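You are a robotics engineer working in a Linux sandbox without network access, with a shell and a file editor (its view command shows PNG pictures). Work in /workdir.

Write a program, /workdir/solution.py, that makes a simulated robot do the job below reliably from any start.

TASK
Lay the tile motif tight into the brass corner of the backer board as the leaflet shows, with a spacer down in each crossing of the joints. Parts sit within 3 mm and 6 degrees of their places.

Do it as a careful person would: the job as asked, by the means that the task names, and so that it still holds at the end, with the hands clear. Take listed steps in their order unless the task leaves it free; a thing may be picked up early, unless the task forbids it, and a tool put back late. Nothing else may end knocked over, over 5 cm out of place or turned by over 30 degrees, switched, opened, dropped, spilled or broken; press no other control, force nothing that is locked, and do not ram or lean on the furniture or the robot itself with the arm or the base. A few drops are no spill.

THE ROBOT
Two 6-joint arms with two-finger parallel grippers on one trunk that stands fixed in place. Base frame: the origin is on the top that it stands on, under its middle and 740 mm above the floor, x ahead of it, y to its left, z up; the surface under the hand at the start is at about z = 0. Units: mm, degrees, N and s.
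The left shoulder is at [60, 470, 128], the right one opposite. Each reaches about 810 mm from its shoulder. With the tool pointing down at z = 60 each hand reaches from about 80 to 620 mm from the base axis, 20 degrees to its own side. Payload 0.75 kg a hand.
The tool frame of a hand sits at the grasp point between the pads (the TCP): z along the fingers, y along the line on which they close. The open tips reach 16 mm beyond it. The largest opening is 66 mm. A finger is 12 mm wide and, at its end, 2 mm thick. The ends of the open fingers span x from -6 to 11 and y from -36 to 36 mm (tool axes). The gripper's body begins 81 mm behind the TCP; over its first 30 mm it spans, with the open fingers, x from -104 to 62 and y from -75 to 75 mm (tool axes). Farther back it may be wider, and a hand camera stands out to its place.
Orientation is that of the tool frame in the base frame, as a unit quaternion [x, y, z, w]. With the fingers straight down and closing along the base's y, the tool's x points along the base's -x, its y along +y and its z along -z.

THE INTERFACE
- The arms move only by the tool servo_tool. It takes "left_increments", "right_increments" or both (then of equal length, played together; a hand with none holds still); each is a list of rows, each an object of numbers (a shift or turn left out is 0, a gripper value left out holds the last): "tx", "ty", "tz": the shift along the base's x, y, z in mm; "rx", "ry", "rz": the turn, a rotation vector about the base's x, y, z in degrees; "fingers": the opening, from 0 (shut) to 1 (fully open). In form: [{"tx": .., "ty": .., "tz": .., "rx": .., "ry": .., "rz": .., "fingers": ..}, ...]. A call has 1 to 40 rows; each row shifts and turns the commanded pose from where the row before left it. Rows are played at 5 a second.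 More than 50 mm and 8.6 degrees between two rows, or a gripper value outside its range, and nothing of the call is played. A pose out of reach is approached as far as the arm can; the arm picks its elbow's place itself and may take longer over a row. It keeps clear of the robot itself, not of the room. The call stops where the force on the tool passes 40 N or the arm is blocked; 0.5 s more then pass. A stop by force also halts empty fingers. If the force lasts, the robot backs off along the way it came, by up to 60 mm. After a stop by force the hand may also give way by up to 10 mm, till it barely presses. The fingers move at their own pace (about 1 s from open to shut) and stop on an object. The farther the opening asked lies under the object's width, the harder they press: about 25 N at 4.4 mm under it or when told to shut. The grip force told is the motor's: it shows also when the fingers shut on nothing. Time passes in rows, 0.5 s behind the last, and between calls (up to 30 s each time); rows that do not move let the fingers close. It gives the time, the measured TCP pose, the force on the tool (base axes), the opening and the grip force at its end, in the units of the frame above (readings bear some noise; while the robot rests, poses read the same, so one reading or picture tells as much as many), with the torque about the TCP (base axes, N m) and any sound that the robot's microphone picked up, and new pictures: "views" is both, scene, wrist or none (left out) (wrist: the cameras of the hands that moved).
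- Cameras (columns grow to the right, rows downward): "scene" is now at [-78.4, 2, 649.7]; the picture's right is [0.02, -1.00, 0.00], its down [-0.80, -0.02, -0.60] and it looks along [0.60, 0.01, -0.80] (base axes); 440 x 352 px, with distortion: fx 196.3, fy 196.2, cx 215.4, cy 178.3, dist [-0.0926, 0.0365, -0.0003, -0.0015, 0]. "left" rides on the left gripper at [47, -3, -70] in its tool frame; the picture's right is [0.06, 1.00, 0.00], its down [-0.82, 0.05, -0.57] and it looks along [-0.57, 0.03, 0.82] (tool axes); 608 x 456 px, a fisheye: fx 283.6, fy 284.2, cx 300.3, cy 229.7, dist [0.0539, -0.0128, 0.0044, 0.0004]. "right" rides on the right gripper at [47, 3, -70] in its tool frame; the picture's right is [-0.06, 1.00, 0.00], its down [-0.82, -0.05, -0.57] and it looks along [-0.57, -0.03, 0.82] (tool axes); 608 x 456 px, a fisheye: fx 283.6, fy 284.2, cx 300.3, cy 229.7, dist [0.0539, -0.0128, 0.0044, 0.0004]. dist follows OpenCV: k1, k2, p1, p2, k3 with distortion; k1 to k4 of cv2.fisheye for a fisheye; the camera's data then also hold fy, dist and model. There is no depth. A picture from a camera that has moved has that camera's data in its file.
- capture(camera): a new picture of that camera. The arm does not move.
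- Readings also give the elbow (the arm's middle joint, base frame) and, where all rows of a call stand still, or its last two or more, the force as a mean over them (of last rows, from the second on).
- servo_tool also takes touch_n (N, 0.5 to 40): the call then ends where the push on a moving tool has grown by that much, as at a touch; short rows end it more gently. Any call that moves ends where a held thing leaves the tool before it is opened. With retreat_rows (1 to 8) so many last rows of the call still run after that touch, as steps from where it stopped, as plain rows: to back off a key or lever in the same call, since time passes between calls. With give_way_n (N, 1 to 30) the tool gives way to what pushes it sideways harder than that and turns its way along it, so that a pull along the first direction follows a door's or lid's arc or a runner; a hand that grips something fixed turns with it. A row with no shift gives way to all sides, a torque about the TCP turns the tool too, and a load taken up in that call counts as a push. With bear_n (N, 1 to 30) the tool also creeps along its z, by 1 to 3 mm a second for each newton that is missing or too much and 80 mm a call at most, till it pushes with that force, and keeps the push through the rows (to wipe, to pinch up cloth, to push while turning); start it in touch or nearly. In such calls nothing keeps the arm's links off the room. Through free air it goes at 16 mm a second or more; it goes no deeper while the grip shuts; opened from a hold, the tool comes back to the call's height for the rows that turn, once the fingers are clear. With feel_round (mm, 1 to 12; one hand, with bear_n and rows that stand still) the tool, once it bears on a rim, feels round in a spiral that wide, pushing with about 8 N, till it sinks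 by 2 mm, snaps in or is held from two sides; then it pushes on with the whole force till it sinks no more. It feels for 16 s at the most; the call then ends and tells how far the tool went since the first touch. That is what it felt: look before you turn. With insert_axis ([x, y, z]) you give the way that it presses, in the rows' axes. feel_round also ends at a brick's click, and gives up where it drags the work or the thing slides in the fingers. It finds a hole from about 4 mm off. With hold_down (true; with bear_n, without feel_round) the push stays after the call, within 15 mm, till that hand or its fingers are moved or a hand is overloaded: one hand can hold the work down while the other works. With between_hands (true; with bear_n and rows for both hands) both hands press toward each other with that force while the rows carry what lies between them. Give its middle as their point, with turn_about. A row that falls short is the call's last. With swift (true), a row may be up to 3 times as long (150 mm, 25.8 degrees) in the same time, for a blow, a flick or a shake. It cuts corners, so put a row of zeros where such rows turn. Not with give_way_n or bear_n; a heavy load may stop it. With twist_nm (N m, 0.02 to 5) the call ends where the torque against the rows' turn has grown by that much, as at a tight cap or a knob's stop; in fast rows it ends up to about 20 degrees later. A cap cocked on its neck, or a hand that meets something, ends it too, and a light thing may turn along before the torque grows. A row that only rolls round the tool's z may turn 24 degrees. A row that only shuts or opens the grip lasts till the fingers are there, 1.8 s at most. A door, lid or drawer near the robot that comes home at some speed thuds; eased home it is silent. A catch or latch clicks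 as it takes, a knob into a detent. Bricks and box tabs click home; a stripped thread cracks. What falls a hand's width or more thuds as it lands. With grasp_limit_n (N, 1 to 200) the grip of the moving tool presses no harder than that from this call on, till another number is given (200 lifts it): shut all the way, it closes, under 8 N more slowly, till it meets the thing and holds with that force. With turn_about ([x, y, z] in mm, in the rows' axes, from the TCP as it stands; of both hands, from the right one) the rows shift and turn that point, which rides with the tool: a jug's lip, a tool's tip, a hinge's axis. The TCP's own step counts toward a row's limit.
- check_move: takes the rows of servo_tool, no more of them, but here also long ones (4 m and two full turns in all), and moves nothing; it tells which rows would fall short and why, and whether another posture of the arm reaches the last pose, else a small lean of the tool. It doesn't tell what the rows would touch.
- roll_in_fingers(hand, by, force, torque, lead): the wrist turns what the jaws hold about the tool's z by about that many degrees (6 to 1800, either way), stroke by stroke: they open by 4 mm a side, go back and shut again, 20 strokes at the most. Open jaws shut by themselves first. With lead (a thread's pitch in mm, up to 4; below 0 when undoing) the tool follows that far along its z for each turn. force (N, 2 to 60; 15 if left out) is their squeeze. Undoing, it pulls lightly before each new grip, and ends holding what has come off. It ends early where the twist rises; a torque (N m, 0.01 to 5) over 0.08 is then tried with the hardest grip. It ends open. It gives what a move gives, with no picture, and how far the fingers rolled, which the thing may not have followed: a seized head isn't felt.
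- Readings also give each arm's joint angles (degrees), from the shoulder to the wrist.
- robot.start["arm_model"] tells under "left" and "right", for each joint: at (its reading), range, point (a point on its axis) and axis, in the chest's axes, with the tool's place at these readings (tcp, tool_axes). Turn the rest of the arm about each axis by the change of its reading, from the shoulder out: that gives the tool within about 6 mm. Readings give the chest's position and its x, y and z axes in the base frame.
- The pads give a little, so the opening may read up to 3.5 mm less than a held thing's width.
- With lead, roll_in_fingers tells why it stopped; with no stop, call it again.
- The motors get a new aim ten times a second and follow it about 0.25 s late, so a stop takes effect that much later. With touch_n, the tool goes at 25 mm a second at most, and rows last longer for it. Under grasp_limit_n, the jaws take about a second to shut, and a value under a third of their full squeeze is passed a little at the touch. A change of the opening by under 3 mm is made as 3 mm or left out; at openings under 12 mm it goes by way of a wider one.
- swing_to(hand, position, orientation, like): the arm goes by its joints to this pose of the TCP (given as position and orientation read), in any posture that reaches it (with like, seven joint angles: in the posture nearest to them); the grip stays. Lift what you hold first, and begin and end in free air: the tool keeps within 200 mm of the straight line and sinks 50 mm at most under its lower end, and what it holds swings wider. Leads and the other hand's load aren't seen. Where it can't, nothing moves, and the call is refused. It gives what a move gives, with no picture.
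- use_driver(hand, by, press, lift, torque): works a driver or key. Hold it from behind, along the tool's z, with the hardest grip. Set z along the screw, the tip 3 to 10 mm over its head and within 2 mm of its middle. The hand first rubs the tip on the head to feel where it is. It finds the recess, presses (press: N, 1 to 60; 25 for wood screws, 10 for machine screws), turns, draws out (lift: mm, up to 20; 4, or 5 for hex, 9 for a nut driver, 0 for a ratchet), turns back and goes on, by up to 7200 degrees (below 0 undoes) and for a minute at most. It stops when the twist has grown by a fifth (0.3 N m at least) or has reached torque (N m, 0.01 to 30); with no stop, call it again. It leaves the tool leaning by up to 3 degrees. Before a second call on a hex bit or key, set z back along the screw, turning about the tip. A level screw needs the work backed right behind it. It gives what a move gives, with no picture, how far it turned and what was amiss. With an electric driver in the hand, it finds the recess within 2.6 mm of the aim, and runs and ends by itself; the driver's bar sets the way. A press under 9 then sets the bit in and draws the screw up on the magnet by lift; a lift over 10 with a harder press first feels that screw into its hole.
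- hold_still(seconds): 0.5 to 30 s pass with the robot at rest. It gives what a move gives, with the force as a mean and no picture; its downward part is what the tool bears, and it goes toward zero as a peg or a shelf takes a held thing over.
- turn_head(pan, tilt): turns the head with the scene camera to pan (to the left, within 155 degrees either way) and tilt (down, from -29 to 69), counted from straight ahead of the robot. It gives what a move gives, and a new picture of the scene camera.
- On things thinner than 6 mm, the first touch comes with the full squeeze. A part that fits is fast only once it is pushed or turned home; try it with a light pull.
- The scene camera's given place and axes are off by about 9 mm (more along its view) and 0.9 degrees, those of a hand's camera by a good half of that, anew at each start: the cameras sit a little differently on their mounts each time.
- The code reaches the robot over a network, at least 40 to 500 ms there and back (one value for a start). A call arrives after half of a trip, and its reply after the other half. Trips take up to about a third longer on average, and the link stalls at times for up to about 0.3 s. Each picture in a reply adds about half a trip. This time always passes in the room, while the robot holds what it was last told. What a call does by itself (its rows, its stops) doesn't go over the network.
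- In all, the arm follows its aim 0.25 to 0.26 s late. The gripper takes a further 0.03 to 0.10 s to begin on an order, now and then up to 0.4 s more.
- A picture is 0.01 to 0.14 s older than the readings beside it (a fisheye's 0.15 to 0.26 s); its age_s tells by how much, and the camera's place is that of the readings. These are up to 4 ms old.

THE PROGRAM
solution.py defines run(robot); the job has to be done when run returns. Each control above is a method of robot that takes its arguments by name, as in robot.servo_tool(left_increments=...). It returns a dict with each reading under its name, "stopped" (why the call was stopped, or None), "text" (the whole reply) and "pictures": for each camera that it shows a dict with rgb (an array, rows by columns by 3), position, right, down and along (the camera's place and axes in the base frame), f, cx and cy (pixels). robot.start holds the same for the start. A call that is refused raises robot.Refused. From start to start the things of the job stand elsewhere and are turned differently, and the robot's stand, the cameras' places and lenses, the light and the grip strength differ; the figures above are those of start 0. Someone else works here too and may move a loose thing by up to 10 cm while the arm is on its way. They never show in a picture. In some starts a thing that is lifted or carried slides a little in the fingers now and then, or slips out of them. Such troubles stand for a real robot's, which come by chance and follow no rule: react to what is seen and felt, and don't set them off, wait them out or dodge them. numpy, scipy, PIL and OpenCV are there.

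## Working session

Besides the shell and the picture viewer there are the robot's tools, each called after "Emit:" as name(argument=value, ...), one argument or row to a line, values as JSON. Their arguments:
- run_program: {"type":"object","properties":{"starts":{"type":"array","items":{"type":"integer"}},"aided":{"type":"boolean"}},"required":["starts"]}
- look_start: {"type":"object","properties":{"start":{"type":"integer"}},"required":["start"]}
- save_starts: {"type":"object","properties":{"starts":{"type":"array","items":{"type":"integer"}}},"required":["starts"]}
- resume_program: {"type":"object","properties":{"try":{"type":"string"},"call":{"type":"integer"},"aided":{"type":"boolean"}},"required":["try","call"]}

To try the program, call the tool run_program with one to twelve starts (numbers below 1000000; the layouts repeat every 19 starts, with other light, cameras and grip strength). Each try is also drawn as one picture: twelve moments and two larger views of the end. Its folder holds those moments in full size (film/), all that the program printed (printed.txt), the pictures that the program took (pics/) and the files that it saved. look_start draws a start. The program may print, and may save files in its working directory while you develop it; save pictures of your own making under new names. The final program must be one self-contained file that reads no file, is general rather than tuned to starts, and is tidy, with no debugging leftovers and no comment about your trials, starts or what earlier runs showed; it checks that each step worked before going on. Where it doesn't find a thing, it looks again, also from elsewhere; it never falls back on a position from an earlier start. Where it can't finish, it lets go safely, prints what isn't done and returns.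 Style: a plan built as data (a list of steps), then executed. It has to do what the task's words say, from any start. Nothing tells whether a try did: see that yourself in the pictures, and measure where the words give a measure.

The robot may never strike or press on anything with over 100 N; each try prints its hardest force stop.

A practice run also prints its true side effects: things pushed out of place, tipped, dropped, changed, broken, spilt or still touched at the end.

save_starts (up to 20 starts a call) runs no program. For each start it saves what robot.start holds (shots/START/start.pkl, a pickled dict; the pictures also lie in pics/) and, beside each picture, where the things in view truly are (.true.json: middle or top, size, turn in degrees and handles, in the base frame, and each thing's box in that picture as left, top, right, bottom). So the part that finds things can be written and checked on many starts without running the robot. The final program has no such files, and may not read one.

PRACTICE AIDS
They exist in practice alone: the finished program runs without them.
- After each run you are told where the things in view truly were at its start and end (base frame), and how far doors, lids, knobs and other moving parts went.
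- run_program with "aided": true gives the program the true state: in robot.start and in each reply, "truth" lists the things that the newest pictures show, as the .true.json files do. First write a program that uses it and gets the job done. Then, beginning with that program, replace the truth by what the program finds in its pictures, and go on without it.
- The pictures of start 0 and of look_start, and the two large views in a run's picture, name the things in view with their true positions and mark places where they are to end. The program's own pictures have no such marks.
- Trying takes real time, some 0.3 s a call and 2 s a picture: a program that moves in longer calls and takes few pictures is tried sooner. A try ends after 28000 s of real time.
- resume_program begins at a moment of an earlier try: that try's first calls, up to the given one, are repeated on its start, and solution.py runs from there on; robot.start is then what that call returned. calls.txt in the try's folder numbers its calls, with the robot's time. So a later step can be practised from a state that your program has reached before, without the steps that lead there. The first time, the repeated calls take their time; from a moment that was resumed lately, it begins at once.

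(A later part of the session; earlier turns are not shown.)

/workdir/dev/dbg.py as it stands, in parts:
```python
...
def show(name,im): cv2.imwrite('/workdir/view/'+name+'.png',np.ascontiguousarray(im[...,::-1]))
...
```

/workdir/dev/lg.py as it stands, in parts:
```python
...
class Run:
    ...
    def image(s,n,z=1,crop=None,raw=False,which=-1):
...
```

```bash
cd /workdir; sed -n 361,700p src/f_*.py; cat src/g_*.py
```

```text
            return shifted(tile.pose @ grip, height * tile.pose[:3, 2])

        self.find_again(self.travel(arm, over(45), opening), tile)
        if not np.isfinite(self.cost(arm, over(0), finger_points(opening), tile, margin=-1)):
            raise Trouble(f"a {tile.kind} tile does not lie as it did")
        arm.move(over(14), look=True)
        self.find_again(self.scene.look(arm), tile)
        arm.settle(over(14), (opening - TILE) / 4, 4.0)
        self.close_on(arm, tile, grip, TILE)

    def place_tile(self, slot):
        """Sets a tile down near its slot, by way of a free place if no hand can do it at once."""
        tile = self.choose_tile(slot)
        if not np.isfinite(price(self.tile_ways(self.tile_grips(tile), slot))):
            self.study(tile)
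        grips = self.tile_grips(tile)
        if not np.isfinite(price(self.tile_ways(grips, slot))):
            arm, grip, opening = cheapest(grips, f"take a {tile.kind} tile")
            self.take_tile(arm, tile, grip, opening)
            self.set_down(arm, lambda there: price(self.tile_ways(self.tile_grips(there), slot)) < 8)
            grips = self.tile_grips(tile)
        arm, grip, opening, turn = cheapest(self.tile_ways(grips, slot), "take a tile to its place")
        self.take_tile(arm, tile, grip, opening)

        def place():
            return self.landing(slot, turn, grip)

        self.carry(arm, place())
        self.lower(arm, place, 14, 1.8, 3.0)
        self.lower(arm, place, -0.2, 2.6, 1.6)
        self.find_again(self.let_go(arm, 3.5), tile)

    def claim_tile(self, slot):
        """Counts a loose tile as laid if pushes will get it into a slot. Tells whether one is."""
        kind, turns = MOTIF[slot]
        for tile in self.scene.loose(kind):
            local = inv(self.backer.pose) @ tile.pose
            left = OUTWARD @ local[:3, 3] - self.wanted(slot)
            if (left.min() > -3 and left.max() < 22 and tilt_of(local) < 5
                    and abs(local[2, 3] - RAIL_TOP) < 3.5
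                    and any(abs(wrap(yaw_of(local) - turn)) < 12 for turn in turns)):
                tile.parent, tile.slot = self.backer, slot
                tile.local = flat(*local[:2, 3], RAIL_TOP, yaw_of(local))
                tile.doubt = variance(1, 1, 0, 0, 0, 1)
                self.closed_up.discard(slot)
        return slot in self.scene.tiles

    def poise_finger(self, tile, out, offset):
        """Brings one fingertip of open jaws over a spot near a tile, with the other one raised.

        Shutting moves it against out. Gives the hand, the finger's side and the pose at the spot.
        """
        def stance(side, lean):
            rot = pointing_down(np.arctan2(out[1], out[0]) / RAD - 90 * side, lean) @ rot_x(15 * side)
            spot = tile.local[:3, 3] + offset + UP * 0.06 * abs(lean)
            return self.backer.pose @ pose(spot - rot @ fingertip(side), rot)

        def effort(arm, side, lean):
            frame, points = stance(side, lean), finger_points(Arm.FULL_OPENING)
            turning = abs(arm.joints_for(frame)[5] - arm.q[5]) / 400
            return (self.cost(arm, frame, points, tile, self.backer, margin=0.5)
                    + (lean / 25) ** 2 + turning + arm.parked)

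        choices = itertools.product(self.arms, (-1, 1), (0, 10, -10, 20, -20, 30, -30))
        arm, side, lean = cheapest([(effort(*choice), *choice) for choice in choices], "push a tile")
        self.travel(arm, raised(stance(side, lean), 17), Arm.FULL_OPENING)
        arm.settle(raised(stance(side, lean), 15), 2.0, 4.0, fingertip(side))
        arm.nudge(stance(side, lean), fingertip(side), look=True)
        self.scene.look(arm)
        return arm, side, stance(side, lean)

    def stroke(self, arm, tile, opening, shift):
        """Shuts the jaws to an opening, which should shift a tile so, and sees what it has done."""
        arm.set_fingers(max(opening, 14), look=True)
        tile.local, tile.doubt = shifted(tile.local, shift), variance(2, 2, 0, 0, 0, 2.5)
        self.scene.look(arm)
        if tile.share < 0.4:
            raise Trouble("a pushed tile is not where it should be")

    def push_tile(self, slot, axis, to):
        """Sets one fingertip down behind a tile and closes the jaws till the tile lies at to."""
        def finger_beyond(opening):
            """How far the fingertip is from the backer's middle, less half a tile."""
            return out @ apply(inv(self.backer.pose) @ arm.pose, fingertip(side, opening)) - TILE / 2

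        tile, out = self.scene.tiles[slot], OUTWARD[axis]
        arm, side, stance = self.poise_finger(tile, out, out * (TILE / 2 + 4.5) - UP * 7.4)
        if not arm.settle(stance, 3.2, 2.2, fingertip(side)):
            raise Trouble("a finger does not get down behind a tile")
        at_rail = slot[axis] == 0
        for _ in range(3):
            left = self.lies(slot)[axis] - to
            if left < (0.7 if at_rail else 0.3):
                break
            goal = to + (-0.5 if at_rail else 0.5 if left > 1.2 else 0)
            opening = (goal + arm.push_error - finger_beyond(0)) / (finger_beyond(1) - finger_beyond(0))
            if arm.opening - opening < 3.5:
                arm.set_fingers(arm.opening + 4)
            self.stroke(arm, tile, opening, out * (max(goal, to) - self.lies(slot)[axis]))
            error = np.clip(finger_beyond(arm.opening) - self.lies(slot)[axis], -2, 2)
            arm.push_error += 0.6 * (error - arm.push_error)
        arm.set_fingers(Arm.FULL_OPENING)
        arm.nudge(raised(arm.pose, 20), step=7)

    def drag_tile(self, slot, axis, to):
        """Presses one fingertip on a tile's face and closes the jaws till the tile lies at to."""
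        tile, sign = self.scene.tiles[slot], np.sign(self.lies(slot)[axis] - to)
        out = sign * OUTWARD[axis]
        arm, side, _ = self.poise_finger(tile, out, out * 6 - UP * 3.5)
        for _ in range(4):
            before = sign * (self.lies(slot)[axis] - to)
            if before < 0.7:
                break
            self.stroke(arm, tile, arm.opening - 2 * before - 2, -out * before / 2)
            if sign * (self.lies(slot)[axis] - to) > before - 0.5 and arm.lift_force < 15:
                arm.nudge(raised(arm.pose, -3), fingertip(side, arm.opening))
        arm.nudge(raised(arm.pose, 20), step=7, look=True)
        tile.doubt = variance(1, 1, 0, 0, 0, 1)
        self.scene.look(arm)

    def lay_tile(self, slot):
        if slot not in self.scene.tiles and not self.claim_tile(slot):
            self.place_tile(slot)
            if not self.claim_tile(slot):
                raise Trouble("a tile has not come down where it should")
        for _ in range(6):
            left = self.lies(slot) - self.wanted(slot) - np.where(np.equal(slot, 0), 1.0, 0.5)
            left[[(slot[0] + 1, slot[1]) in self.scene.tiles, (slot[0], slot[1] + 1) in self.scene.tiles]] = -1
            if slot in self.closed_up or left.max() < 0:
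                self.closed_up.add(slot)
                return
            self.push_tile(slot, left.argmax(), self.wanted(slot)[left.argmax()])
        raise Trouble("a tile does not close up to its place")

    def close_up(self):
        """Pushes the outer tiles in, where the joints are still wide."""
        for axis, line in itertools.product((0, 1), (1, 0, 2)):
            slot = (line, 2) if axis else (2, line)
            if self.lies(slot)[axis] > PITCH + 0.7:
                self.push_tile(slot, axis, PITCH)

    # -- spacers

    def corners(self, crossing):
        """Where the corners of the four tiles round a crossing lie, by their slots."""
        slots = [(crossing[0] + i, crossing[1] + j) for i in (0, 1) for j in (0, 1)]
        middle = np.mean([self.lies(slot) for slot in slots], axis=0)
        return {slot: min(apply(self.scene.tiles[slot].local, Tile.vertices) @ OUTWARD.T,
                          key=lambda corner: np.linalg.norm(corner - middle)) for slot in slots}

    def seat(self, crossing, turn=0):
        """A spacer's pose in the middle of the opening between four tiles."""
        corners = self.corners(crossing)
        before, places = np.equal(list(corners), crossing), list(corners.values())
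        low, high = np.where(before, places, -99).max(0), np.where(before, 99, places).min(0)
        return self.backer.pose @ pose((low + high) / 2 @ OUTWARD + UP * RAIL_TOP, rot_z(turn))

    def open_crossing(self, crossing):
        """Drags back the tiles that have strayed into the way of a spacer's cross."""
        def stray(slot, axis):
            """How far a tile lies from its place towards the crossing."""
            off = self.lies(slot)[axis] - FIRST_PLACE - LAYING_PITCH * slot[axis]
            return off if slot[axis] == crossing[axis] else -off

        for _ in range(4):
            corners = self.corners(crossing)
            gap, axis, *pair = min((corners[b][axis] - corners[a][axis], axis, a, b) for axis in (0, 1)
                                   for a, b in itertools.permutations(corners, 2) if a[axis] < b[axis])
            if gap > NARROWEST_GAP:
                return
            slot = max(pair, key=lambda each: stray(each, axis))
            by = max(stray(slot, axis), 3.0 - gap) * (-1 if slot[axis] == crossing[axis] else 1)
            self.drag_tile(slot, axis, self.lies(slot)[axis] + by)
        raise Trouble("a joint is too narrow for its spacer")

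    def seatings(self, arm, crossing, grip):
        """The four ways to turn a spacer in a crossing, as (cost, turn)."""
        seat, points = self.seat(crossing), finger_points(2 * KNOB + 10)
        return [(self.cost(arm, seat @ flat(0, 0, 0, turn) @ grip, points, margin=0), turn)
                for turn in ANY_WAY]

    def spacer_ways(self, spacer, crossing):
        """The ways to take a spacer by its knob straight to a crossing, as (cost, arm, grip).

        The fingers lean against its axis, so that the hand's camera sees the cross under the disc.
        """
        ways = []
        for arm, lean, turn in itertools.product(self.arms, (40, 46, 34, 28), range(0, 90, 15)):
            own = []
            for grip in (spacer_grip(10, turn + quarter, lean) for quarter in ANY_WAY):
                frame = spacer.pose @ grip
                if frame[2, 2] < -0.68:
                    cost = self.cost(arm, frame, finger_points(2 * KNOB + 10), spacer)
                    own.append((cost + 3 * (1 + frame[2, 2]) + 2 * abs(frame[2, 1]), grip))
            if np.isfinite(price(own)):
                cost = price(own) + price(self.seatings(arm, crossing, own[0][1])) + abs(lean - 40) / 6
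                ways.append((cost + arm.parked, arm, *cheapest(own, "take a spacer")))
        return ways

    def righting_ways(self, spacer):
        """The ways to take a spacer so as to put it down better, as (cost, arm, grip, width)."""
        ways, about_face = [], pose(2 * TIP * (1, 0, 0), rot_z(180))
        for height, width, most in ((1, 2 * DISC, 180), (11, 2 * KNOB, 76)):
            points = finger_points(width + 8)
            for turn, lean in itertools.product(range(0, 360, 10), range(4, most + 1, 8)):
                grip = spacer_grip(height, turn, lean)
                for arm, way in itertools.product(self.arms, (grip, grip @ about_face)):
                    frame = spacer.pose @ way
                    if frame[2, 2] < -0.7 and abs(frame[2, 1]) < 0.6:
                        cost = self.cost(arm, frame, points, spacer, margin=-3.5)
                        cost += max(lean - 76, 0) / 8 + 3 * abs(frame[2, 1]) + 2 * (1 + frame[2, 2])
                        ways.append((cost + arm.parked, arm, way, width))
        return ways

    def take_spacer(self, arm, spacer, grip, width):
        """Takes a spacer, unless it turns out to lie otherwise. Tells whether it did."""
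        for back in (34, 14):
            before, frame = spacer.pose, spacer.pose @ grip
            goal = shifted(frame, -back * frame[:3, 2])
            if back > 20:
                view = self.travel(arm, goal, width + 24)
            else:
                arm.move(goal, opening=width + 9, look=True)
                view = self.scene.look(arm)
            self.find_again(view, spacer)
            if before[:3, 2] @ spacer.pose[:3, 2] < np.cos(14 * RAD):
                return False
            tipping = rot_of(np.cross(before[:3, 2], spacer.pose[:3, 2]) / RAD)
            grip = inv(spacer.pose) @ pose(spacer.position, tipping @ before[:3, :3]) @ grip
        frame = spacer.pose @ grip
        arm.settle(shifted(frame, -14 * frame[:3, 2]), 2.5, 4.0)
        self.close_on(arm, spacer, grip, width)
        return True

    def fetch_spacer(self, crossing):
        """Takes a spacer by its knob, after righting one if need be. Gives the hand and its seating."""
        def suits(spacer):
            return tilt_of(spacer.pose) > 90 or np.isfinite(price(self.spacer_ways(spacer, crossing)))

        studied = []
        for _ in range(12):
            spacers = self.at_hand("spacer")
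            ways = [(*way, s) for s in spacers for way in self.spacer_ways(s, crossing)]
            if np.isfinite(price(ways)):
                arm, grip, spacer = cheapest(ways, "take a spacer")
                if self.take_spacer(arm, spacer, grip, 2 * KNOB):
                    cost, turn = min(self.seatings(arm, crossing, inv(spacer.local)))
                    if np.isfinite(cost):
                        return arm, turn
            elif unsure := [s for s in spacers if s not in studied]:
                studied.append(unsure[0])
                self.study(unsure[0])
                continue
            else:
                ways = [(*way, s) for s in spacers for way in self.righting_ways(s)]
                arm, grip, width, spacer = cheapest(ways, "right a spacer")
                self.take_spacer(arm, spacer, grip, width)
            if arm.held:
                self.set_down(arm, suits)
        raise Trouble("no spacer gets into the fingers")

    def is_down(self, view, spacer, crossing):
        """Whether a spacer that is down in a crossing suits a view as well as any other."""
        self.scene.things.remove(spacer)
        sunk = Spacer(self.seat(crossing))
        self.scene.refit(view, sunk, (0.8, 0.8, 0.5, 2, 2, 0.1), 3)
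        rival = self.scene.spacer_at(view, sunk.position) or sunk
        down = sunk.match > max(0.7, rival.match - 0.04) and sunk.position[2] < RAIL_TOP + 2.4
        spacer.pose = (sunk if down else rival).pose
        self.scene.things.append(spacer)
        return down

    def sink(self, arm, crossing, turn):
        """Lets the held spacer down into a crossing. Where it catches, it is lifted and turned a little."""
        def seat():
            return self.seat(crossing, turn + twist)

        spacer, hover = arm.held, BLADE_DEPTH + 2.5
        for twist in (0, 0, 0, 5, -5, 0):
            self.lower(arm, seat, hover, 1.3, 2.0)
            for _ in range(3):
                self.bring(arm, seat())
                x, y, height = spacer.position - seat()[:3, 3]
                if np.hypot(x, y) > 3 or height > BLADE_DEPTH - 1.5:
                    break
                if height < 1.6:
                    return
            arm.nudge(raised(arm.pose, hover - height))
        raise Trouble("a spacer does not go into its crossing")

    def spacers_by(self, crossing):
        return [spacer for spacer in self.scene.loose("spacer")
                if np.linalg.norm(spacer.position - self.seat(crossing)[:3, 3]) < 12]

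    def claim_spacer(self, view, crossing):
        """Counts a loose spacer as set if a view shows it down in a crossing. Tells whether one is."""
        for spacer in self.spacers_by(crossing)[:1]:
            if self.is_down(view, spacer, crossing):
                spacer.ride_on(self.backer)
                spacer.slot = crossing
        return crossing in self.scene.spacers

    def set_spacer(self, crossing):
        if crossing in self.scene.spacers or (
                self.spacers_by(crossing) and self.claim_spacer(self.look_at_backer(), crossing)):
            return
        if not self.spacers_by(crossing):
            self.open_crossing(crossing)
        arm, turn = self.fetch_spacer(crossing)
        self.carry(arm, self.seat(crossing, turn))
        self.sink(arm, crossing, turn)
        if not self.claim_spacer(self.let_go(arm, 10), crossing):
            raise Trouble("a spacer is not down in its crossing")

    # -- the finished work

    def inspect(self):
        """Looks over the motif, and checks each part against its place."""
        view = self.look_at_backer()
        if len(self.scene.tiles) < len(MOTIF):
            raise Trouble("not all tiles are to be seen in their places")
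        for crossing, spacer in self.scene.spacers.items():
            if not self.is_down(view, spacer, crossing):
                spacer.ride_on(None)
                raise Trouble("a spacer has come out of its crossing")
        for slot in MOTIF:
            if np.linalg.norm(self.lies(slot) - PITCH * (np.array(slot) - 1)) > 2.7 or self.skew(slot) > 5:
                raise Trouble("a tile is off its place")


# ---------------------------------------------------------------------------------- the plan

TRIES = 7
PLAN = [
    ("free the hands", Tiler.free_hands, ()),
    ("find the boards", Tiler.find_boards, ()),
    ("find the parts", Tiler.survey, ()),
    *[(f"lay the {kind} tile in row {row + 1}, column {column + 1}", Tiler.lay_tile, ((row, column),))
      for (row, column), (kind, _) in MOTIF.items()],
    *[(f"set spacer {i + 1}", Tiler.set_spacer, (crossing,)) for i, crossing in enumerate(CROSSINGS)],
    ("close up the joints", Tiler.close_up, ()),
    ("check the motif", Tiler.inspect, ()),
    ("clear the hands", Tiler.clear_hands, ()),
]


def carry_out(tiler):
    """Goes through the plan. Gives the number of the step that went wrong, if one did."""
    for number, (name, skill, arguments) in enumerate(PLAN):
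        try:
            skill(tiler, *arguments)
        except Trouble as trouble:
            print(f"{name}: {trouble}")
            return number
    return None


def run(robot):
    tiler, setbacks = Tiler(robot), []
    while (failed := carry_out(tiler)) is not None:
        setbacks.append(failed)
        tiler.note_setback()
        if setbacks.count(failed) == TRIES:
            tiler.give_up()
            print("Not done:", "; ".join(name for name, _, _ in PLAN[max(setbacks):-1]))
            return
    print("The motif is laid and its spacers are set.")
```

```bash
cd /workdir; cat dev/lg.py; cat dev/harness.py; cat dev/u6.py; cat dev/w7.py; ls tries 2>/dev/null | head; ls
```

```text
exec(open('/workdir/dev/dbg.py').read())
import os
class Run:
    def __init__(s,name):
        s.dir=glob.glob('/workdir/runs/'+name.replace(':','_start'))[0];D=pickle.load(open(s.dir+'/log.pkl','rb'));s.start=D['start'];s.log=D['log']
        s.calls={l['n']:l for l in s.log if l['what']=='call'};s.states={}
        for l in s.log:
            if 'state' in l: s.states.setdefault(l['n'],[]).append(l)
        s.files=dict(zip([n for n,l in s.calls.items() if l['r'].get('pictures')],sorted(f for f in glob.glob(s.dir+'/pics/*.png') if '/000_' not in f)))
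    def picture(s,n,side):
        p=dict((s.calls[n]['r'] if n else s.start)['pictures'][side]);p['rgb']=cv2.imread(s.files[n] if n else f'{s.dir}/pics/000_{side}.png')[...,::-1];return p
    def scene(s,n,which=-1):
        st=s.states[n][which]['state'];side=[l['side'] for l in s.states[n] if l['side']][0];a=st['arms'][side]
        v=View(s.picture(n,side),a['gain']);v.pose=a['pose']@a['camera'];Fingers(a['pose'],a['opening']).mask(v)
        B=[Board(st['boards'][0],110,110,26,'grey'),Board(st['boards'][1],115,140,12,'wood'),Board(st['boards'][2],115,140,24,'wood')]
        B.append(Rails(B[0].pose,B[0]));T=[]
        for i,k,P,par,*_ in st['things']:
            t=Spacer(P) if k=='spacer' else Tile(P,k);t.where=par;T.append(t)
        return v,B,T,a
    def image(s,n,z=1,crop=None,raw=False,which=-1):
        v,B,T,a=s.scene(n,which);im=cv2.resize(np.clip(v.rgb,0,255).astype('uint8'),None,fx=z,fy=z,interpolation=cv2.INTER_CUBIC)
        held=[t for t in T if t.where in('left','right')]
        for b in ([] if raw else held+B+[t for t in T if t not in held]):
            P,uv,nr,c,nm=edge_samples(v,b,[] if b in held else [x for x in B+T if x not in held])
            if b in held: b.mask(v,4) if 0 else None
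            o,w=match_edges(v,uv,nr,c,2)
            for p,oo,ww in zip(uv,o,w): cv2.circle(im,tuple((((p+.5)*z-.5)*16).astype(int)),13,(0,255,0) if ww>.3 and abs(oo)<1.2 else (255,0,255),-1,cv2.LINE_AA,4)
            if b in held: b.mask(v,4)
        if crop:
            c=(v.project(apply(a['pose'],TIP))*z).astype(int);h=int(crop*z);im=cv2.copyMakeBorder(im,h,h,h,h,0)[c[1]+h//4:c[1]+2*h-h//4,c[0]:c[0]+2*h]
        im=im[::-1,::-1].copy();cv2.putText(im,'%s %d %s'%(s.dir.split('/')[-1],n,'>'.join(x.split()[0] for x in s.calls[n]['stack'][-3:])),(3,14),0,.45,(255,255,0),1);return im
    def thaw(s,n):
        "the scene as it was just before the look at call n: (scene, arm)"
        import io
        l=[l for l in s.log if l['what']=='before' and l['n']==n][0];run=s
        class U(pickle.Unpickler):
            def persistent_load(u,x): return None if x in('robot','big3') else run.states[n][0]['state']['clutter'][0] if x=='big2' else globals()[x]
        sc=U(io.BytesIO(l['scene'])).load();arm=sc.arms[l['side']=='right'];arm.take(dict(s.calls[n]['r'],pictures={arm.side:s.picture(n,arm.side)}));return sc,arm
    def trace(s,a,b):
        for l in s.log:
            if not a<=l['n']<=b: continue
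            if l['what']=='trouble': print('   !!',l['text'])
            if l['what']=='call' and l['name']=='servo_tool':
                d=[k for k in l['kw'] if 'incr' in k][0].split('_')[0];r=l['r'];x=''
                if l['n'] in s.states:
                    st=s.states[l['n']][-1]['state'];Bi=inv(st['boards'][0]);x='tip'+fmt(apply(Bi@st['arms'][d]['pose'],TIP))+' B%d/%d'%tuple(np.add(st['shares'][0],st['shares'][3]))
                    tip=apply(st['arms'][d]['pose'],TIP);T=sorted(st['things'],key=lambda t:(t[3]!=d,np.linalg.norm(t[2][:3,3]-tip)))[:1]
                    for i,k,P,par,se,ex,m in T:
                        Q=Bi@P;x+=' %s/%s%s y%.1f t%.1f %d/%d'%(k[:2],par[0],fmt(Q[:3,3]),wrap(yaw_of(Q),90),tilt_of(Q),se,ex)+(' m%.2f'%m if k=='spacer' else '')
                print(l['n'],d[0],'>'.join(y.split()[0][:9] for y in l['stack'][-1:]),'r%d'%len(l['kw'][d+'_increments']),'o%.1f'%r[d+'_opening'],'g%.0f'%r[d+'_grip_force'],'F%s'%fmt(r[d+'_wrist_force'],0),x)
    def troubles(s):
        return [(l['n'],'>'.join(l['stack']),l['text']) for l in s.log if l['what']=='trouble']
def fmt(v,d=1): return '('+' '.join('%.*f'%(d,x) for x in v)+')'
if __name__=='__main__':
    cmd,*A=sys.argv[1:]
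    if cmd=='tr': Run(A[0]).trace(int(A[1]),int(A[2]))
    if cmd=='tb':
        for d in sorted(glob.glob('/workdir/runs/%s_start*'%A[0])):
            for t in Run(d.split('/')[-1]).troubles(): print(d.split('start')[1],*t)
    if cmd in('im','crop','raw','rawcrop'):
        ims=[]
        for a in A:
            run,ns=a.split('@');R=Run(run)
            ims+=[R.image(int(n),*((2,100) if 'crop' in cmd else (1,None)),raw='raw' in cmd) for n in ns.split(',')]
        show('a',tile_up(ims,min(len(ims),3 if 'crop' in cmd else 2)))


# ---- dev harness
import pickle, traceback, functools
LOG = []; STACK = []
def _strip(r):
    r = dict(r)
    if r.get("pictures"):
        r["pictures"] = {k: {a: b for a, b in p.items() if a != "rgb"} for k, p in r["pictures"].items()}
    return r
class Spy:
    def __init__(s, robot):
        s.robot = robot; s.start = robot.start; s.Refused = robot.Refused; s.n = 0
    def __getattr__(s, name):
        def call(**kw):
            r = getattr(s.robot, name)(**kw); s.n += 1
            LOG.append(dict(what="call", n=s.n, name=name, kw=kw, r=_strip(r), stack=list(STACK)))
            return r
        return call
def _state(sc):
    return dict(clutter=sc.clutter and (sc.clutter.depths, sc.clutter.places), slots={id(t): t.slot for t in sc.things}, boards=[b.pose for b in sc.boards], shares=[(b.seen, b.expected) for b in sc.fixtures],
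                things=[(id(t), t.kind, t.pose, "loose" if t.parent is None else "backer" if t.parent is sc.backer else t.parent.side, t.seen, t.expected, t.match) for t in sc.things],
                arms={a.side: dict(pose=a.pose, camera=a.camera, opening=a.opening, offsets=a.offsets.copy(), gain=a.gain, push_error=a.push_error, q=a.q, parked=a.parked, held_width=a.held_width) for a in sc.arms})
import io
class _P(pickle.Pickler):
    def persistent_id(s, o):
        if isinstance(o, type) and o.__name__ in ("Tiler", "Scene", "Arm", "Servo", "Linkage", "Clutter", "Board", "Rails", "Tile", "Spacer"): return o.__name__
        if o is SPY: return "robot"
        if isinstance(o, np.ndarray) and o.size > 5000: return "big%d" % o.ndim
def _freeze(sc):
    b = io.BytesIO(); _P(b, 4).dump(sc); return b.getvalue()
def _trace(cls, name, snap=False):
    f = getattr(cls, name)
    @functools.wraps(f)
    def g(self, *a, **k):
        STACK.append(name + "".join(" %s" % (x,) for x in a if isinstance(x, (tuple, int, np.integer))))
        if name == "look": LOG.append(dict(what="before", n=SPY.n + (a[0].picture is None), side=a[0].side, scene=_freeze(self)))
        try:
            return f(self, *a, **k)
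        except Exception as e:
            if not getattr(e, "logged", 0):
                if not isinstance(e, Trouble):
                    e = Trouble("BUG " + traceback.format_exc()[-500:])
                e.logged = 1; LOG.append(dict(what="trouble", n=SPY.n, text=str(e), stack=list(STACK)))
            raise e
        finally:
            if snap:
                LOG.append(dict(what=name, n=SPY.n, stack=list(STACK), side=a[0].side if name == "look" else None, state=_state(getattr(self, "scene", self))))
            STACK.pop()
    setattr(cls, name, g)
for _n in ("look", "locate", "update", "find_boards"): _trace(Scene, _n, True)
for _c in (Handler, Tiler):
  for _n in [n for n in vars(_c) if not n.startswith("_") and n not in ("cost", "wanted", "lies", "landing", "seat", "seatings", "check_hold", "skew", "bring", "corners", "spacers_by") and callable(vars(_c)[n]) and not isinstance(vars(_c)[n], staticmethod)]:
    _trace(_c, _n, _n in ("lay_tile", "set_spacer", "close_up", "is_down", "inspect"))
PLAN = [(a, getattr(Tiler, b.__name__, b), c) for a, b, c in PLAN]
_run = run
def run(robot):
    global SPY
    SPY = Spy(robot)
    try:
        _run(SPY)
    except Exception:
        print(traceback.format_exc()[-700:])
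    pickle.dump(dict(start=_strip(robot.start), log=LOG), open("log.pkl", "wb"))
exec(open('/workdir/dev/s1.py').read().split('\nif __name__')[0])
def tiler_at(R,n):
    "Tiler with the scene as after the last state at or before call n"
    m=max(k for k in R.states if k<=n and R.states[k][0]['what']=='look')
    nxt=[l['n'] for l in R.log if l['what']=='before' and l['n']>m]
    sc,arm=R.thaw(nxt[0] if nxt else m)
    T=Tiler.__new__(Tiler);T.scene=sc;T.backer=sc.backer;T.arms=sc.arms;T.closed_up=set();return T
def things(sc):
    for t in sc.things: print('  ',t.kind,t.slot,'loose' if t.parent is None else 'laid' if t.parent is sc.backer else 'held',fmt(t.position,0),'t%.0f'%tilt_of(t.pose),'y%.0f'%yaw_of(t.pose),'az%.0f'%(np.arctan2(t.pose[1,2],t.pose[0,2])/RAD),'m%.2f'%t.match,'%d/%d'%(t.seen,t.expected))
if __name__=='__main__':
    for a in sys.argv[1:]:
        run,n=a.split('@');T=tiler_at(Run(run),int(n));print(a);things(T.scene)
exec(open('/workdir/dev/u6.py').read().split('\nif __name__')[0])
def replay(R,n,kind):
    sc,arm=R.thaw(n);view=sc.look(arm);tip=apply(arm.pose,TIP);t=min(sc.loose(kind),key=lambda t:np.linalg.norm(t.position-tip+(0,0,30)))
    return sc,arm,view,t
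def draw(view,sc,things,z=1):
    im=cv2.resize(np.clip(view.rgb,0,255).astype('uint8'),None,fx=z,fy=z)
    for b in things:
        P,uv,nr,c,nm=edge_samples(view,b,sc.standing());o,w=match_edges(view,uv,nr,c,2)
        for p,oo,ww in zip(uv,o,w): cv2.circle(im,tuple((((p+.5)*z-.5)*16).astype(int)),13,(0,255,0) if ww>.3 and abs(oo)<1.2 else (255,0,255),-1,cv2.LINE_AA,4)
    return im[::-1,::-1].copy()
if __name__=='__main__':
  ims=[]
  for a in sys.argv[1:]:
    run,n,kind=a.split('@');R=Run(run);sc,arm,view,t=replay(R,int(n),kind)
    print(a,'before',fmt(t.position),'t%.0f'%tilt_of(t.pose),[(b.seen,b.expected) for b in sc.fixtures]);ims.append(draw(view,sc,[t]+sc.fixtures))
    ok=sc.locate(view,t);print(ok,fmt(t.position),'t%.0f'%tilt_of(t.pose),t.seen,t.expected,t.sides,t.match);ims.append(draw(view,sc,[t]))
  show('a',tile_up(ims,2))
dev
old
pics
runs
shots
solution.py
src
start0
view
```

```bash
cd /workdir; python3 dev/u6.py 014:49@338 2>&1 | tail -30; python3 dev/lg.py tr 014:49 325 345 | tail -40
```

```text
014:49@338
   spacer None loose (591 624 9) t44 y-92 az-137 m0.67 11/17
   spacer None loose (559 578 13) t116 y-31 az-89 m0.70 14/18
   corner (0, 0) laid (369 69 36) t0 y-89 az138 m0.93 22/29
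   teal (0, 1) laid (369 15 36) t0 y-90 az147 m1.00 29/30
   corner (0, 2) laid (370 -39 36) t0 y-180 az160 m0.90 53/73
   blue (1, 0) laid (315 69 36) t0 y-90 az167 m0.99 18/38
   spacer None loose (356 -391 12) t117 y-63 az-92 m0.85 22/24
   yellow (1, 1) laid (315 15 36) t0 y0 az152 m0.98 44/55
   blue (1, 2) laid (316 -40 36) t0 y-179 az164 m0.90 31/59
   corner (2, 0) laid (261 68 36) t0 y0 az153 m0.90 109/113
   teal (2, 1) laid (261 15 36) t0 y-179 az157 m1.00 80/82
   corner (2, 2) laid (262 -39 36) t0 y90 az160 m0.95 37/43
   spacer (0, 0) laid (341 43 36) t1 y-90 az-145 m0.93 39/41
   spacer (0, 1) laid (342 -11 37) t0 y-90 az123 m0.80 37/49
   spacer (1, 0) laid (287 42 36) t1 y-90 az-151 m0.96 41/43
325 r sink r4 o10.8 g20 F(-3 4 10) tip(27.6 30.2 48.2) B28/72 sp/r(26.7 27.1 41.4) y0.2 t1.4 51/72 m0.83
326 r sink r4 o10.8 g20 F(-5 -9 1) tip(26.9 30.0 43.3) B26/53 sp/r(26.1 26.8 36.6) y0.2 t0.3 37/49 m0.80
327 r let_go r2 o21.9 g0 F(-0 -1 1) 
328 r let_go r8 o21.9 g0 F(0 3 -3) tip(27.7 30.9 66.9) B45/92 sp/b(26.3 27.1 36.5) y0.0 t0.3 37/49 m0.80
329 r cruise r9 o35.7 g0 F(0 1 3) tip(182.8 84.0 58.3) B9/9 sp/l(194.7 96.4 23.6) y1.7 t0.4 22/24 m0.92
330 r take_spac r4 o20.7 g0 F(1 1 2) tip(190.5 92.1 41.6) B6/6 sp/l(194.7 96.3 23.8) y2.7 t0.3 22/24 m0.92
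331 r close_on r5 o20.7 g0 F(1 4 1) 
332 r close_on r2 o10.8 g20 F(1 2 2) 
333 r close_on r6 o10.8 g20 F(-0 0 -5) tip(197.7 98.7 61.8) B0/0 sp/r(194.3 95.7 55.4) y0.8 t1.6 70/79 m0.92
334 r cruise r11 o10.8 g20 F(-0 0 4) tip(-29.0 -23.6 71.5) B31/117 sp/r(-26.1 -26.9 65.0) y-0.2 t0.1 70/76 m0.94
335 r lower r6 o10.8 g20 F(-0 1 2) tip(-29.8 -25.1 52.1) B20/70 sp/r(-26.9 -28.3 45.6) y-0.1 t0.1 66/79 m0.91
336 r sink r4 o10.8 g20 F(-1 0 5) tip(-29.6 -25.0 43.2) B17/62 sp/r(-26.7 -28.2 36.7) y0.3 t0.2 41/43 m0.96
337 r let_go r2 o21.6 g0 F(1 2 1) 
338 r let_go r8 o21.6 g0 F(0 0 -4) tip(-28.5 -25.3 65.9) B25/131 sp/b(-26.9 -27.5 36.4) y-0.0 t0.6 41/43 m0.96
   !! no hand can look at a spacer part
339 r cruise r9 o66.0 g0 F(-4 -9 -3) tip(29.5 -21.1 164.7) B213/220 bl/b(54.7 0.5 36.0) y0.4 t0.0 53/53
340 r cruise r13 o66.0 g0 F(3 5 2) tip(304.8 -109.5 163.8) B30/35 sp/l(406.4 39.8 12.4) y27.2 t116.6 22/24 m0.85
341 r cruise r8 o66.0 g0 F(-6 -3 -1) tip(313.1 11.5 165.3) B86/88 sp/l(405.5 39.4 12.5) y-33.3 t116.0 22/24 m0.85
342 r cruise r8 o66.0 g0 F(-4 -2 -0) tip(313.9 119.6 163.5) B38/38 sp/l(405.5 40.4 12.4) y-30.2 t116.3 22/24 m0.85
343 r cruise r11 o66.0 g0 F(4 1 1) 
344 l cruise r15 o66.0 g0 F(-4 7 -3) tip(-29.2 -23.4 162.9) B218/221 sp/b(-26.9 -27.5 36.4) y-0.0 t0.6 41/43 m0.96
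345 l cruise r12 o66.0 g0 F(3 -4 2) tip(-272.7 -105.3 165.4) B67/80 co/b(-53.1 -54.0 36.0) y-0.1 t0.0 43/47
```

```bash
cd /workdir; cat > dev/y1.py <<'E'
exec(open('/workdir/dev/w7.py').read().split('\nif __name__')[0])
R=Run('014:49')
for n in sorted(R.states):
    st=R.states[n][-1]['state']
    g=[t for t in st['things'] if t[1]=='spacer' and t[2][1,3]>550]
    if g: print(n,[(fmt(t[2][:3,3],0),t[6]) for t in g]);break
show('a',R.image(n,2,raw=False))
print([ (t['name'],t.get('middle') or t.get('top')) for t in R.start['truth']])
E
python3 dev/y1.py; cat dev/dbg.py | head -40
```

```text
13 [('(591 624 9)', np.float64(0.6740560397407501))]
[('backer board', None), ('corner tile', None), ('plain tile', None), ('corner tile', None), ('plain tile', None), ('plain tile', None), ('plain tile', None), ('corner tile', None), ('plain tile', None), ('corner tile', None), ('tile spacer', None), ('tile spacer', None), ('tile spacer', None), ('tile spacer', None), ('spacer parts board', None), ('orange t-shirt', None)]
import sys,glob,pickle,json
for f in sorted(glob.glob('/workdir/src/[a-z]_*.py')): exec(compile(open(f).read(),f,'exec'))
np.set_printoptions(precision=2,suppress=True,linewidth=220,floatmode='fixed',sign=' ')
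def show(name,im): cv2.imwrite('/workdir/view/'+name+'.png',np.ascontiguousarray(im[...,::-1]))
def reading(r,s): return pose(r[s+'_position'],Rotation.from_quat(r[s+'_orientation']).as_matrix())
def draw(view,bodies,z=1,blockers=(),text='',turn=None,mask=False):
    im=np.clip(view.rgb,0,255)
    if mask: im=im*(1-.4*view.hidden[...,None])+np.array([60,0,60])*view.hidden[...,None]
    im=cv2.resize(im.astype('uint8'),None,fx=z,fy=z,interpolation=cv2.INTER_CUBIC)
    for b in bodies:
        if not b.lines(np.array([1.,2,300])): continue
        P,uv,n,c,nm=edge_samples(view,b,[*bodies,*blockers])
        if not len(P):continue
        o,w=match_edges(view,uv,n,c,2)
        for p,oo,ww in zip(uv,o,w):
            cv2.circle(im,tuple((((p+.5)*z-.5)*16).astype(int)),14,(0,255,0) if ww>.3 and abs(oo)<1.2 else (255,0,0),-1,cv2.LINE_AA,4)
    if view.fisheye if turn is None else turn: im=im[::-1,::-1].copy()
    cv2.putText(im,text,(3,14),0,.5,(255,255,0),1)
    return im
def tile_up(ims,cols,w=None):
    if w: ims=[cv2.resize(i,(w,w*3//4),interpolation=cv2.INTER_AREA) for i in ims]
    ims=list(ims)
    while len(ims)%cols: ims.append(ims[0]*0)
    return np.vstack([np.hstack(ims[i:i+cols]) for i in range(0,len(ims),cols)])
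def start_of(s): return pickle.load(open(f'/workdir/shots/{s}/start.pkl','rb'))
def truth_of(s):
    T={}
    for c in ['scene','left','right']:
        for t in json.load(open(f'/workdir/shots/{s}/pics/000_{c}.true.json'))['things']: T[(t['name'],tuple(t['centre']))]=t
    return list(T.values())
```

View /workdir/view/a.png

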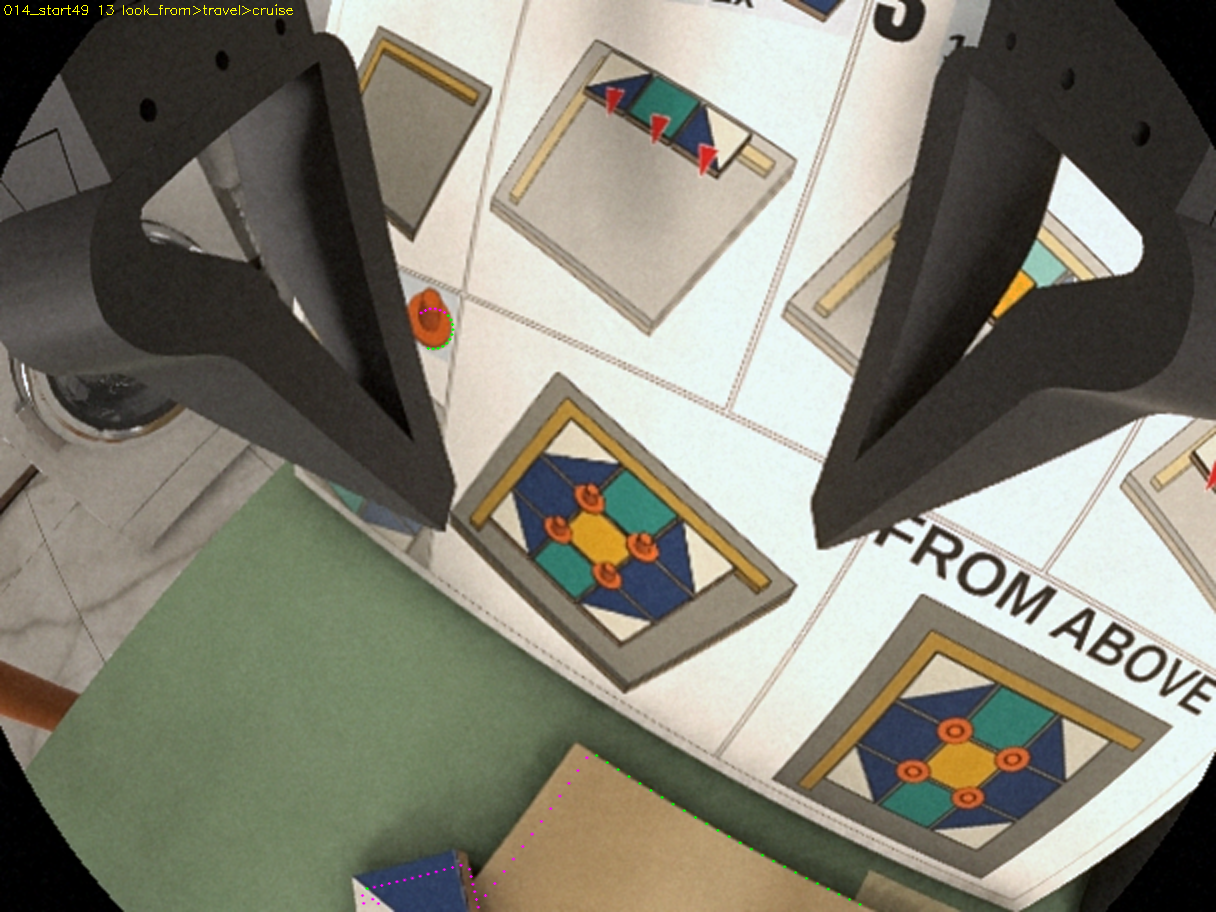

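```bash
cd /workdir; cat dev/x1.py; cat dev/w9.py; python3 dev/w9.py 009 010 013 014 2>&1 | tail -30
```

```text
# crops round a true place in all looks after a call
exec(open('/workdir/dev/lg.py').read().split('if __name__')[0])
def crops(run,n0,n1,c,most=6):
    R=Run(run);out=[]
    for n in R.states:
        if not n0<=n<=n1 or R.states[n][0]['what']!='look': continue
        v,B,T,a=R.scene(n);s=v.scale_at(np.array(c));uv=v.project(np.array([c],float))
        if v.shows(uv)[0] and s>.85:
            h=int(55*s);im=cv2.copyMakeBorder(np.clip(v.rgb,0,255).astype('uint8'),h,h,h,h,0);x,y=uv[0].astype(int)
            im=cv2.resize(im[y:y+2*h,x:x+2*h],(300,300),interpolation=cv2.INTER_CUBIC)[::-1,::-1].copy();cv2.putText(im,'%s %d s%.1f'%(run,n,s),(3,14),0,.45,(255,255,0),1);out.append((-s,n,im))
    return [x[2] for x in sorted(out,key=lambda x:x[:2])[:most*2:2]]
if __name__=='__main__':
    show('a',tile_up(crops('009:7',68,140,(346,-143,20),4)+crops('014:55',157,205,(321,-145,30),4)+crops('014:53',46,182,(284,-215,39),4),4))
# every slip: where the thing was, and how it came to lie
exec(open('/workdir/dev/lg.py').read().split('if __name__')[0])
for d in sorted(d for r in sys.argv[1:] for d in glob.glob('/workdir/runs/%s_start*'%r)):
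    R=Run(d.split('/')[-1])
    for n,stack,text in R.troubles():
        if 'left the tool' not in text and 'slipped' not in text: continue
        c=R.calls[n];side='left' if 'left_increments' in c['kw'] else 'right';p=np.array(c['r'][side+'_position']);p0=np.array(R.calls[n-1]['r'][side+'_position'])
        rot=Rotation.from_quat(c['r'][side+'_orientation']).as_matrix()
        before={tuple(t['centre']) for k in R.calls if k<n for t in R.calls[k]['r'].get('truth') or []}
        new=[t for k in R.calls if n<=k<n+14 for t in R.calls[k]['r'].get('truth') or [] if 'board' not in t['name'] and np.linalg.norm(np.array(t['centre'])[:2]-p[:2])<130]
        new=[t for t in new if min(np.linalg.norm(np.array(b)-t['centre']) for b in before)>2.5] or sorted(new,key=lambda t:np.linalg.norm(np.array(t['centre'])-p))
        print(d.split('/')[-1].replace('_start',':'),n,stack.split('>')[-1][:8],'from',fmt(p0,0),'at',fmt(p,0),'y',fmt(rot[:,1],1),'->',[(t['name'][:6],fmt(t['centre'],0),t['tilt']) for t in new[:1]])
009:12 17 close_on from (246 201 29) at (246 200 61) y (0.3 1.0 0.0) -> [('corner', '(242 195 17)', 0)]
009:12 191 cruise from (351 341 59) at (248 67 74) y (-0.0 1.0 0.0) -> [('corner', '(241 52 31)', 0)]
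009:12 220 close_on from (280 -299 42) at (280 -298 69) y (-1.0 0.1 -0.0) -> [('plain ', '(282 -305 29)', 0)]
009:12 237 cruise from (280 -297 70) at (235 17 76) y (-1.0 0.0 -0.0) -> [('plain ', '(247 -52 31)', 0)]
009:3 140 close_on from (210 -140 46) at (208 -140 78) y (-1.0 0.1 0.1) -> [('plain ', '(216 -145 29)', 0)]
009:7 67 cruise from (258 -296 73) at (372 -121 74) y (0.7 0.7 -0.0) -> [('corner', '(346 -143 20)', 138)]
010:0 153 cruise from (464 182 60) at (366 89 78) y (0.6 0.8 -0.0) -> [('plain ', '(424 148 17)', 0)]
010:11 37 close_on from (388 215 29) at (389 214 62) y (-0.5 0.8 0.0) -> [('plain ', '(386 209 17)', 0)]
010:13 120 close_on from (299 441 29) at (299 441 60) y (0.3 1.0 0.0) -> [('plain ', '(297 441 17)', 0)]
010:13 247 close_on from (239 -295 38) at (240 -295 68) y (-0.1 1.0 -0.1) -> [('plain ', '(225 -289 29)', 0)]
013:20 111 close_on from (438 143 29) at (438 143 59) y (0.6 0.8 0.1) -> [('plain ', '(437 148 17)', 0)]
013:20 128 cruise from (434 142 57) at (420 113 86) y (1.0 0.1 0.2) -> [('plain ', '(433 144 17)', 0)]
013:24 120 cruise from (196 272 57) at (286 54 77) y (0.9 -0.5 0.1) -> [('plain ', '(269 143 17)', 0)]
013:25 156 cruise from (211 -152 71) at (214 -17 74) y (-0.9 0.3 0.1) -> [('plain ', '(213 -84 37)', 14)]
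014:41 107 close_on from (226 229 30) at (225 229 62) y (0.1 1.0 -0.1) -> [('plain ', '(227 234 17)', 0)]
014:53 45 cruise from (278 -350 71) at (283 -164 73) y (-0.6 0.8 0.0) -> [('plain ', '(282 -239 39)', 0)]
014:55 120 cruise from (412 169 60) at (384 53 76) y (0.9 0.5 0.0) -> [('plain ', '(399 123 17)', 0)]
014:55 156 cruise from (267 -184 70) at (363 -74 73) y (-1.0 0.0 -0.0) -> [('plain ', '(321 -145 25)', 90)]
```

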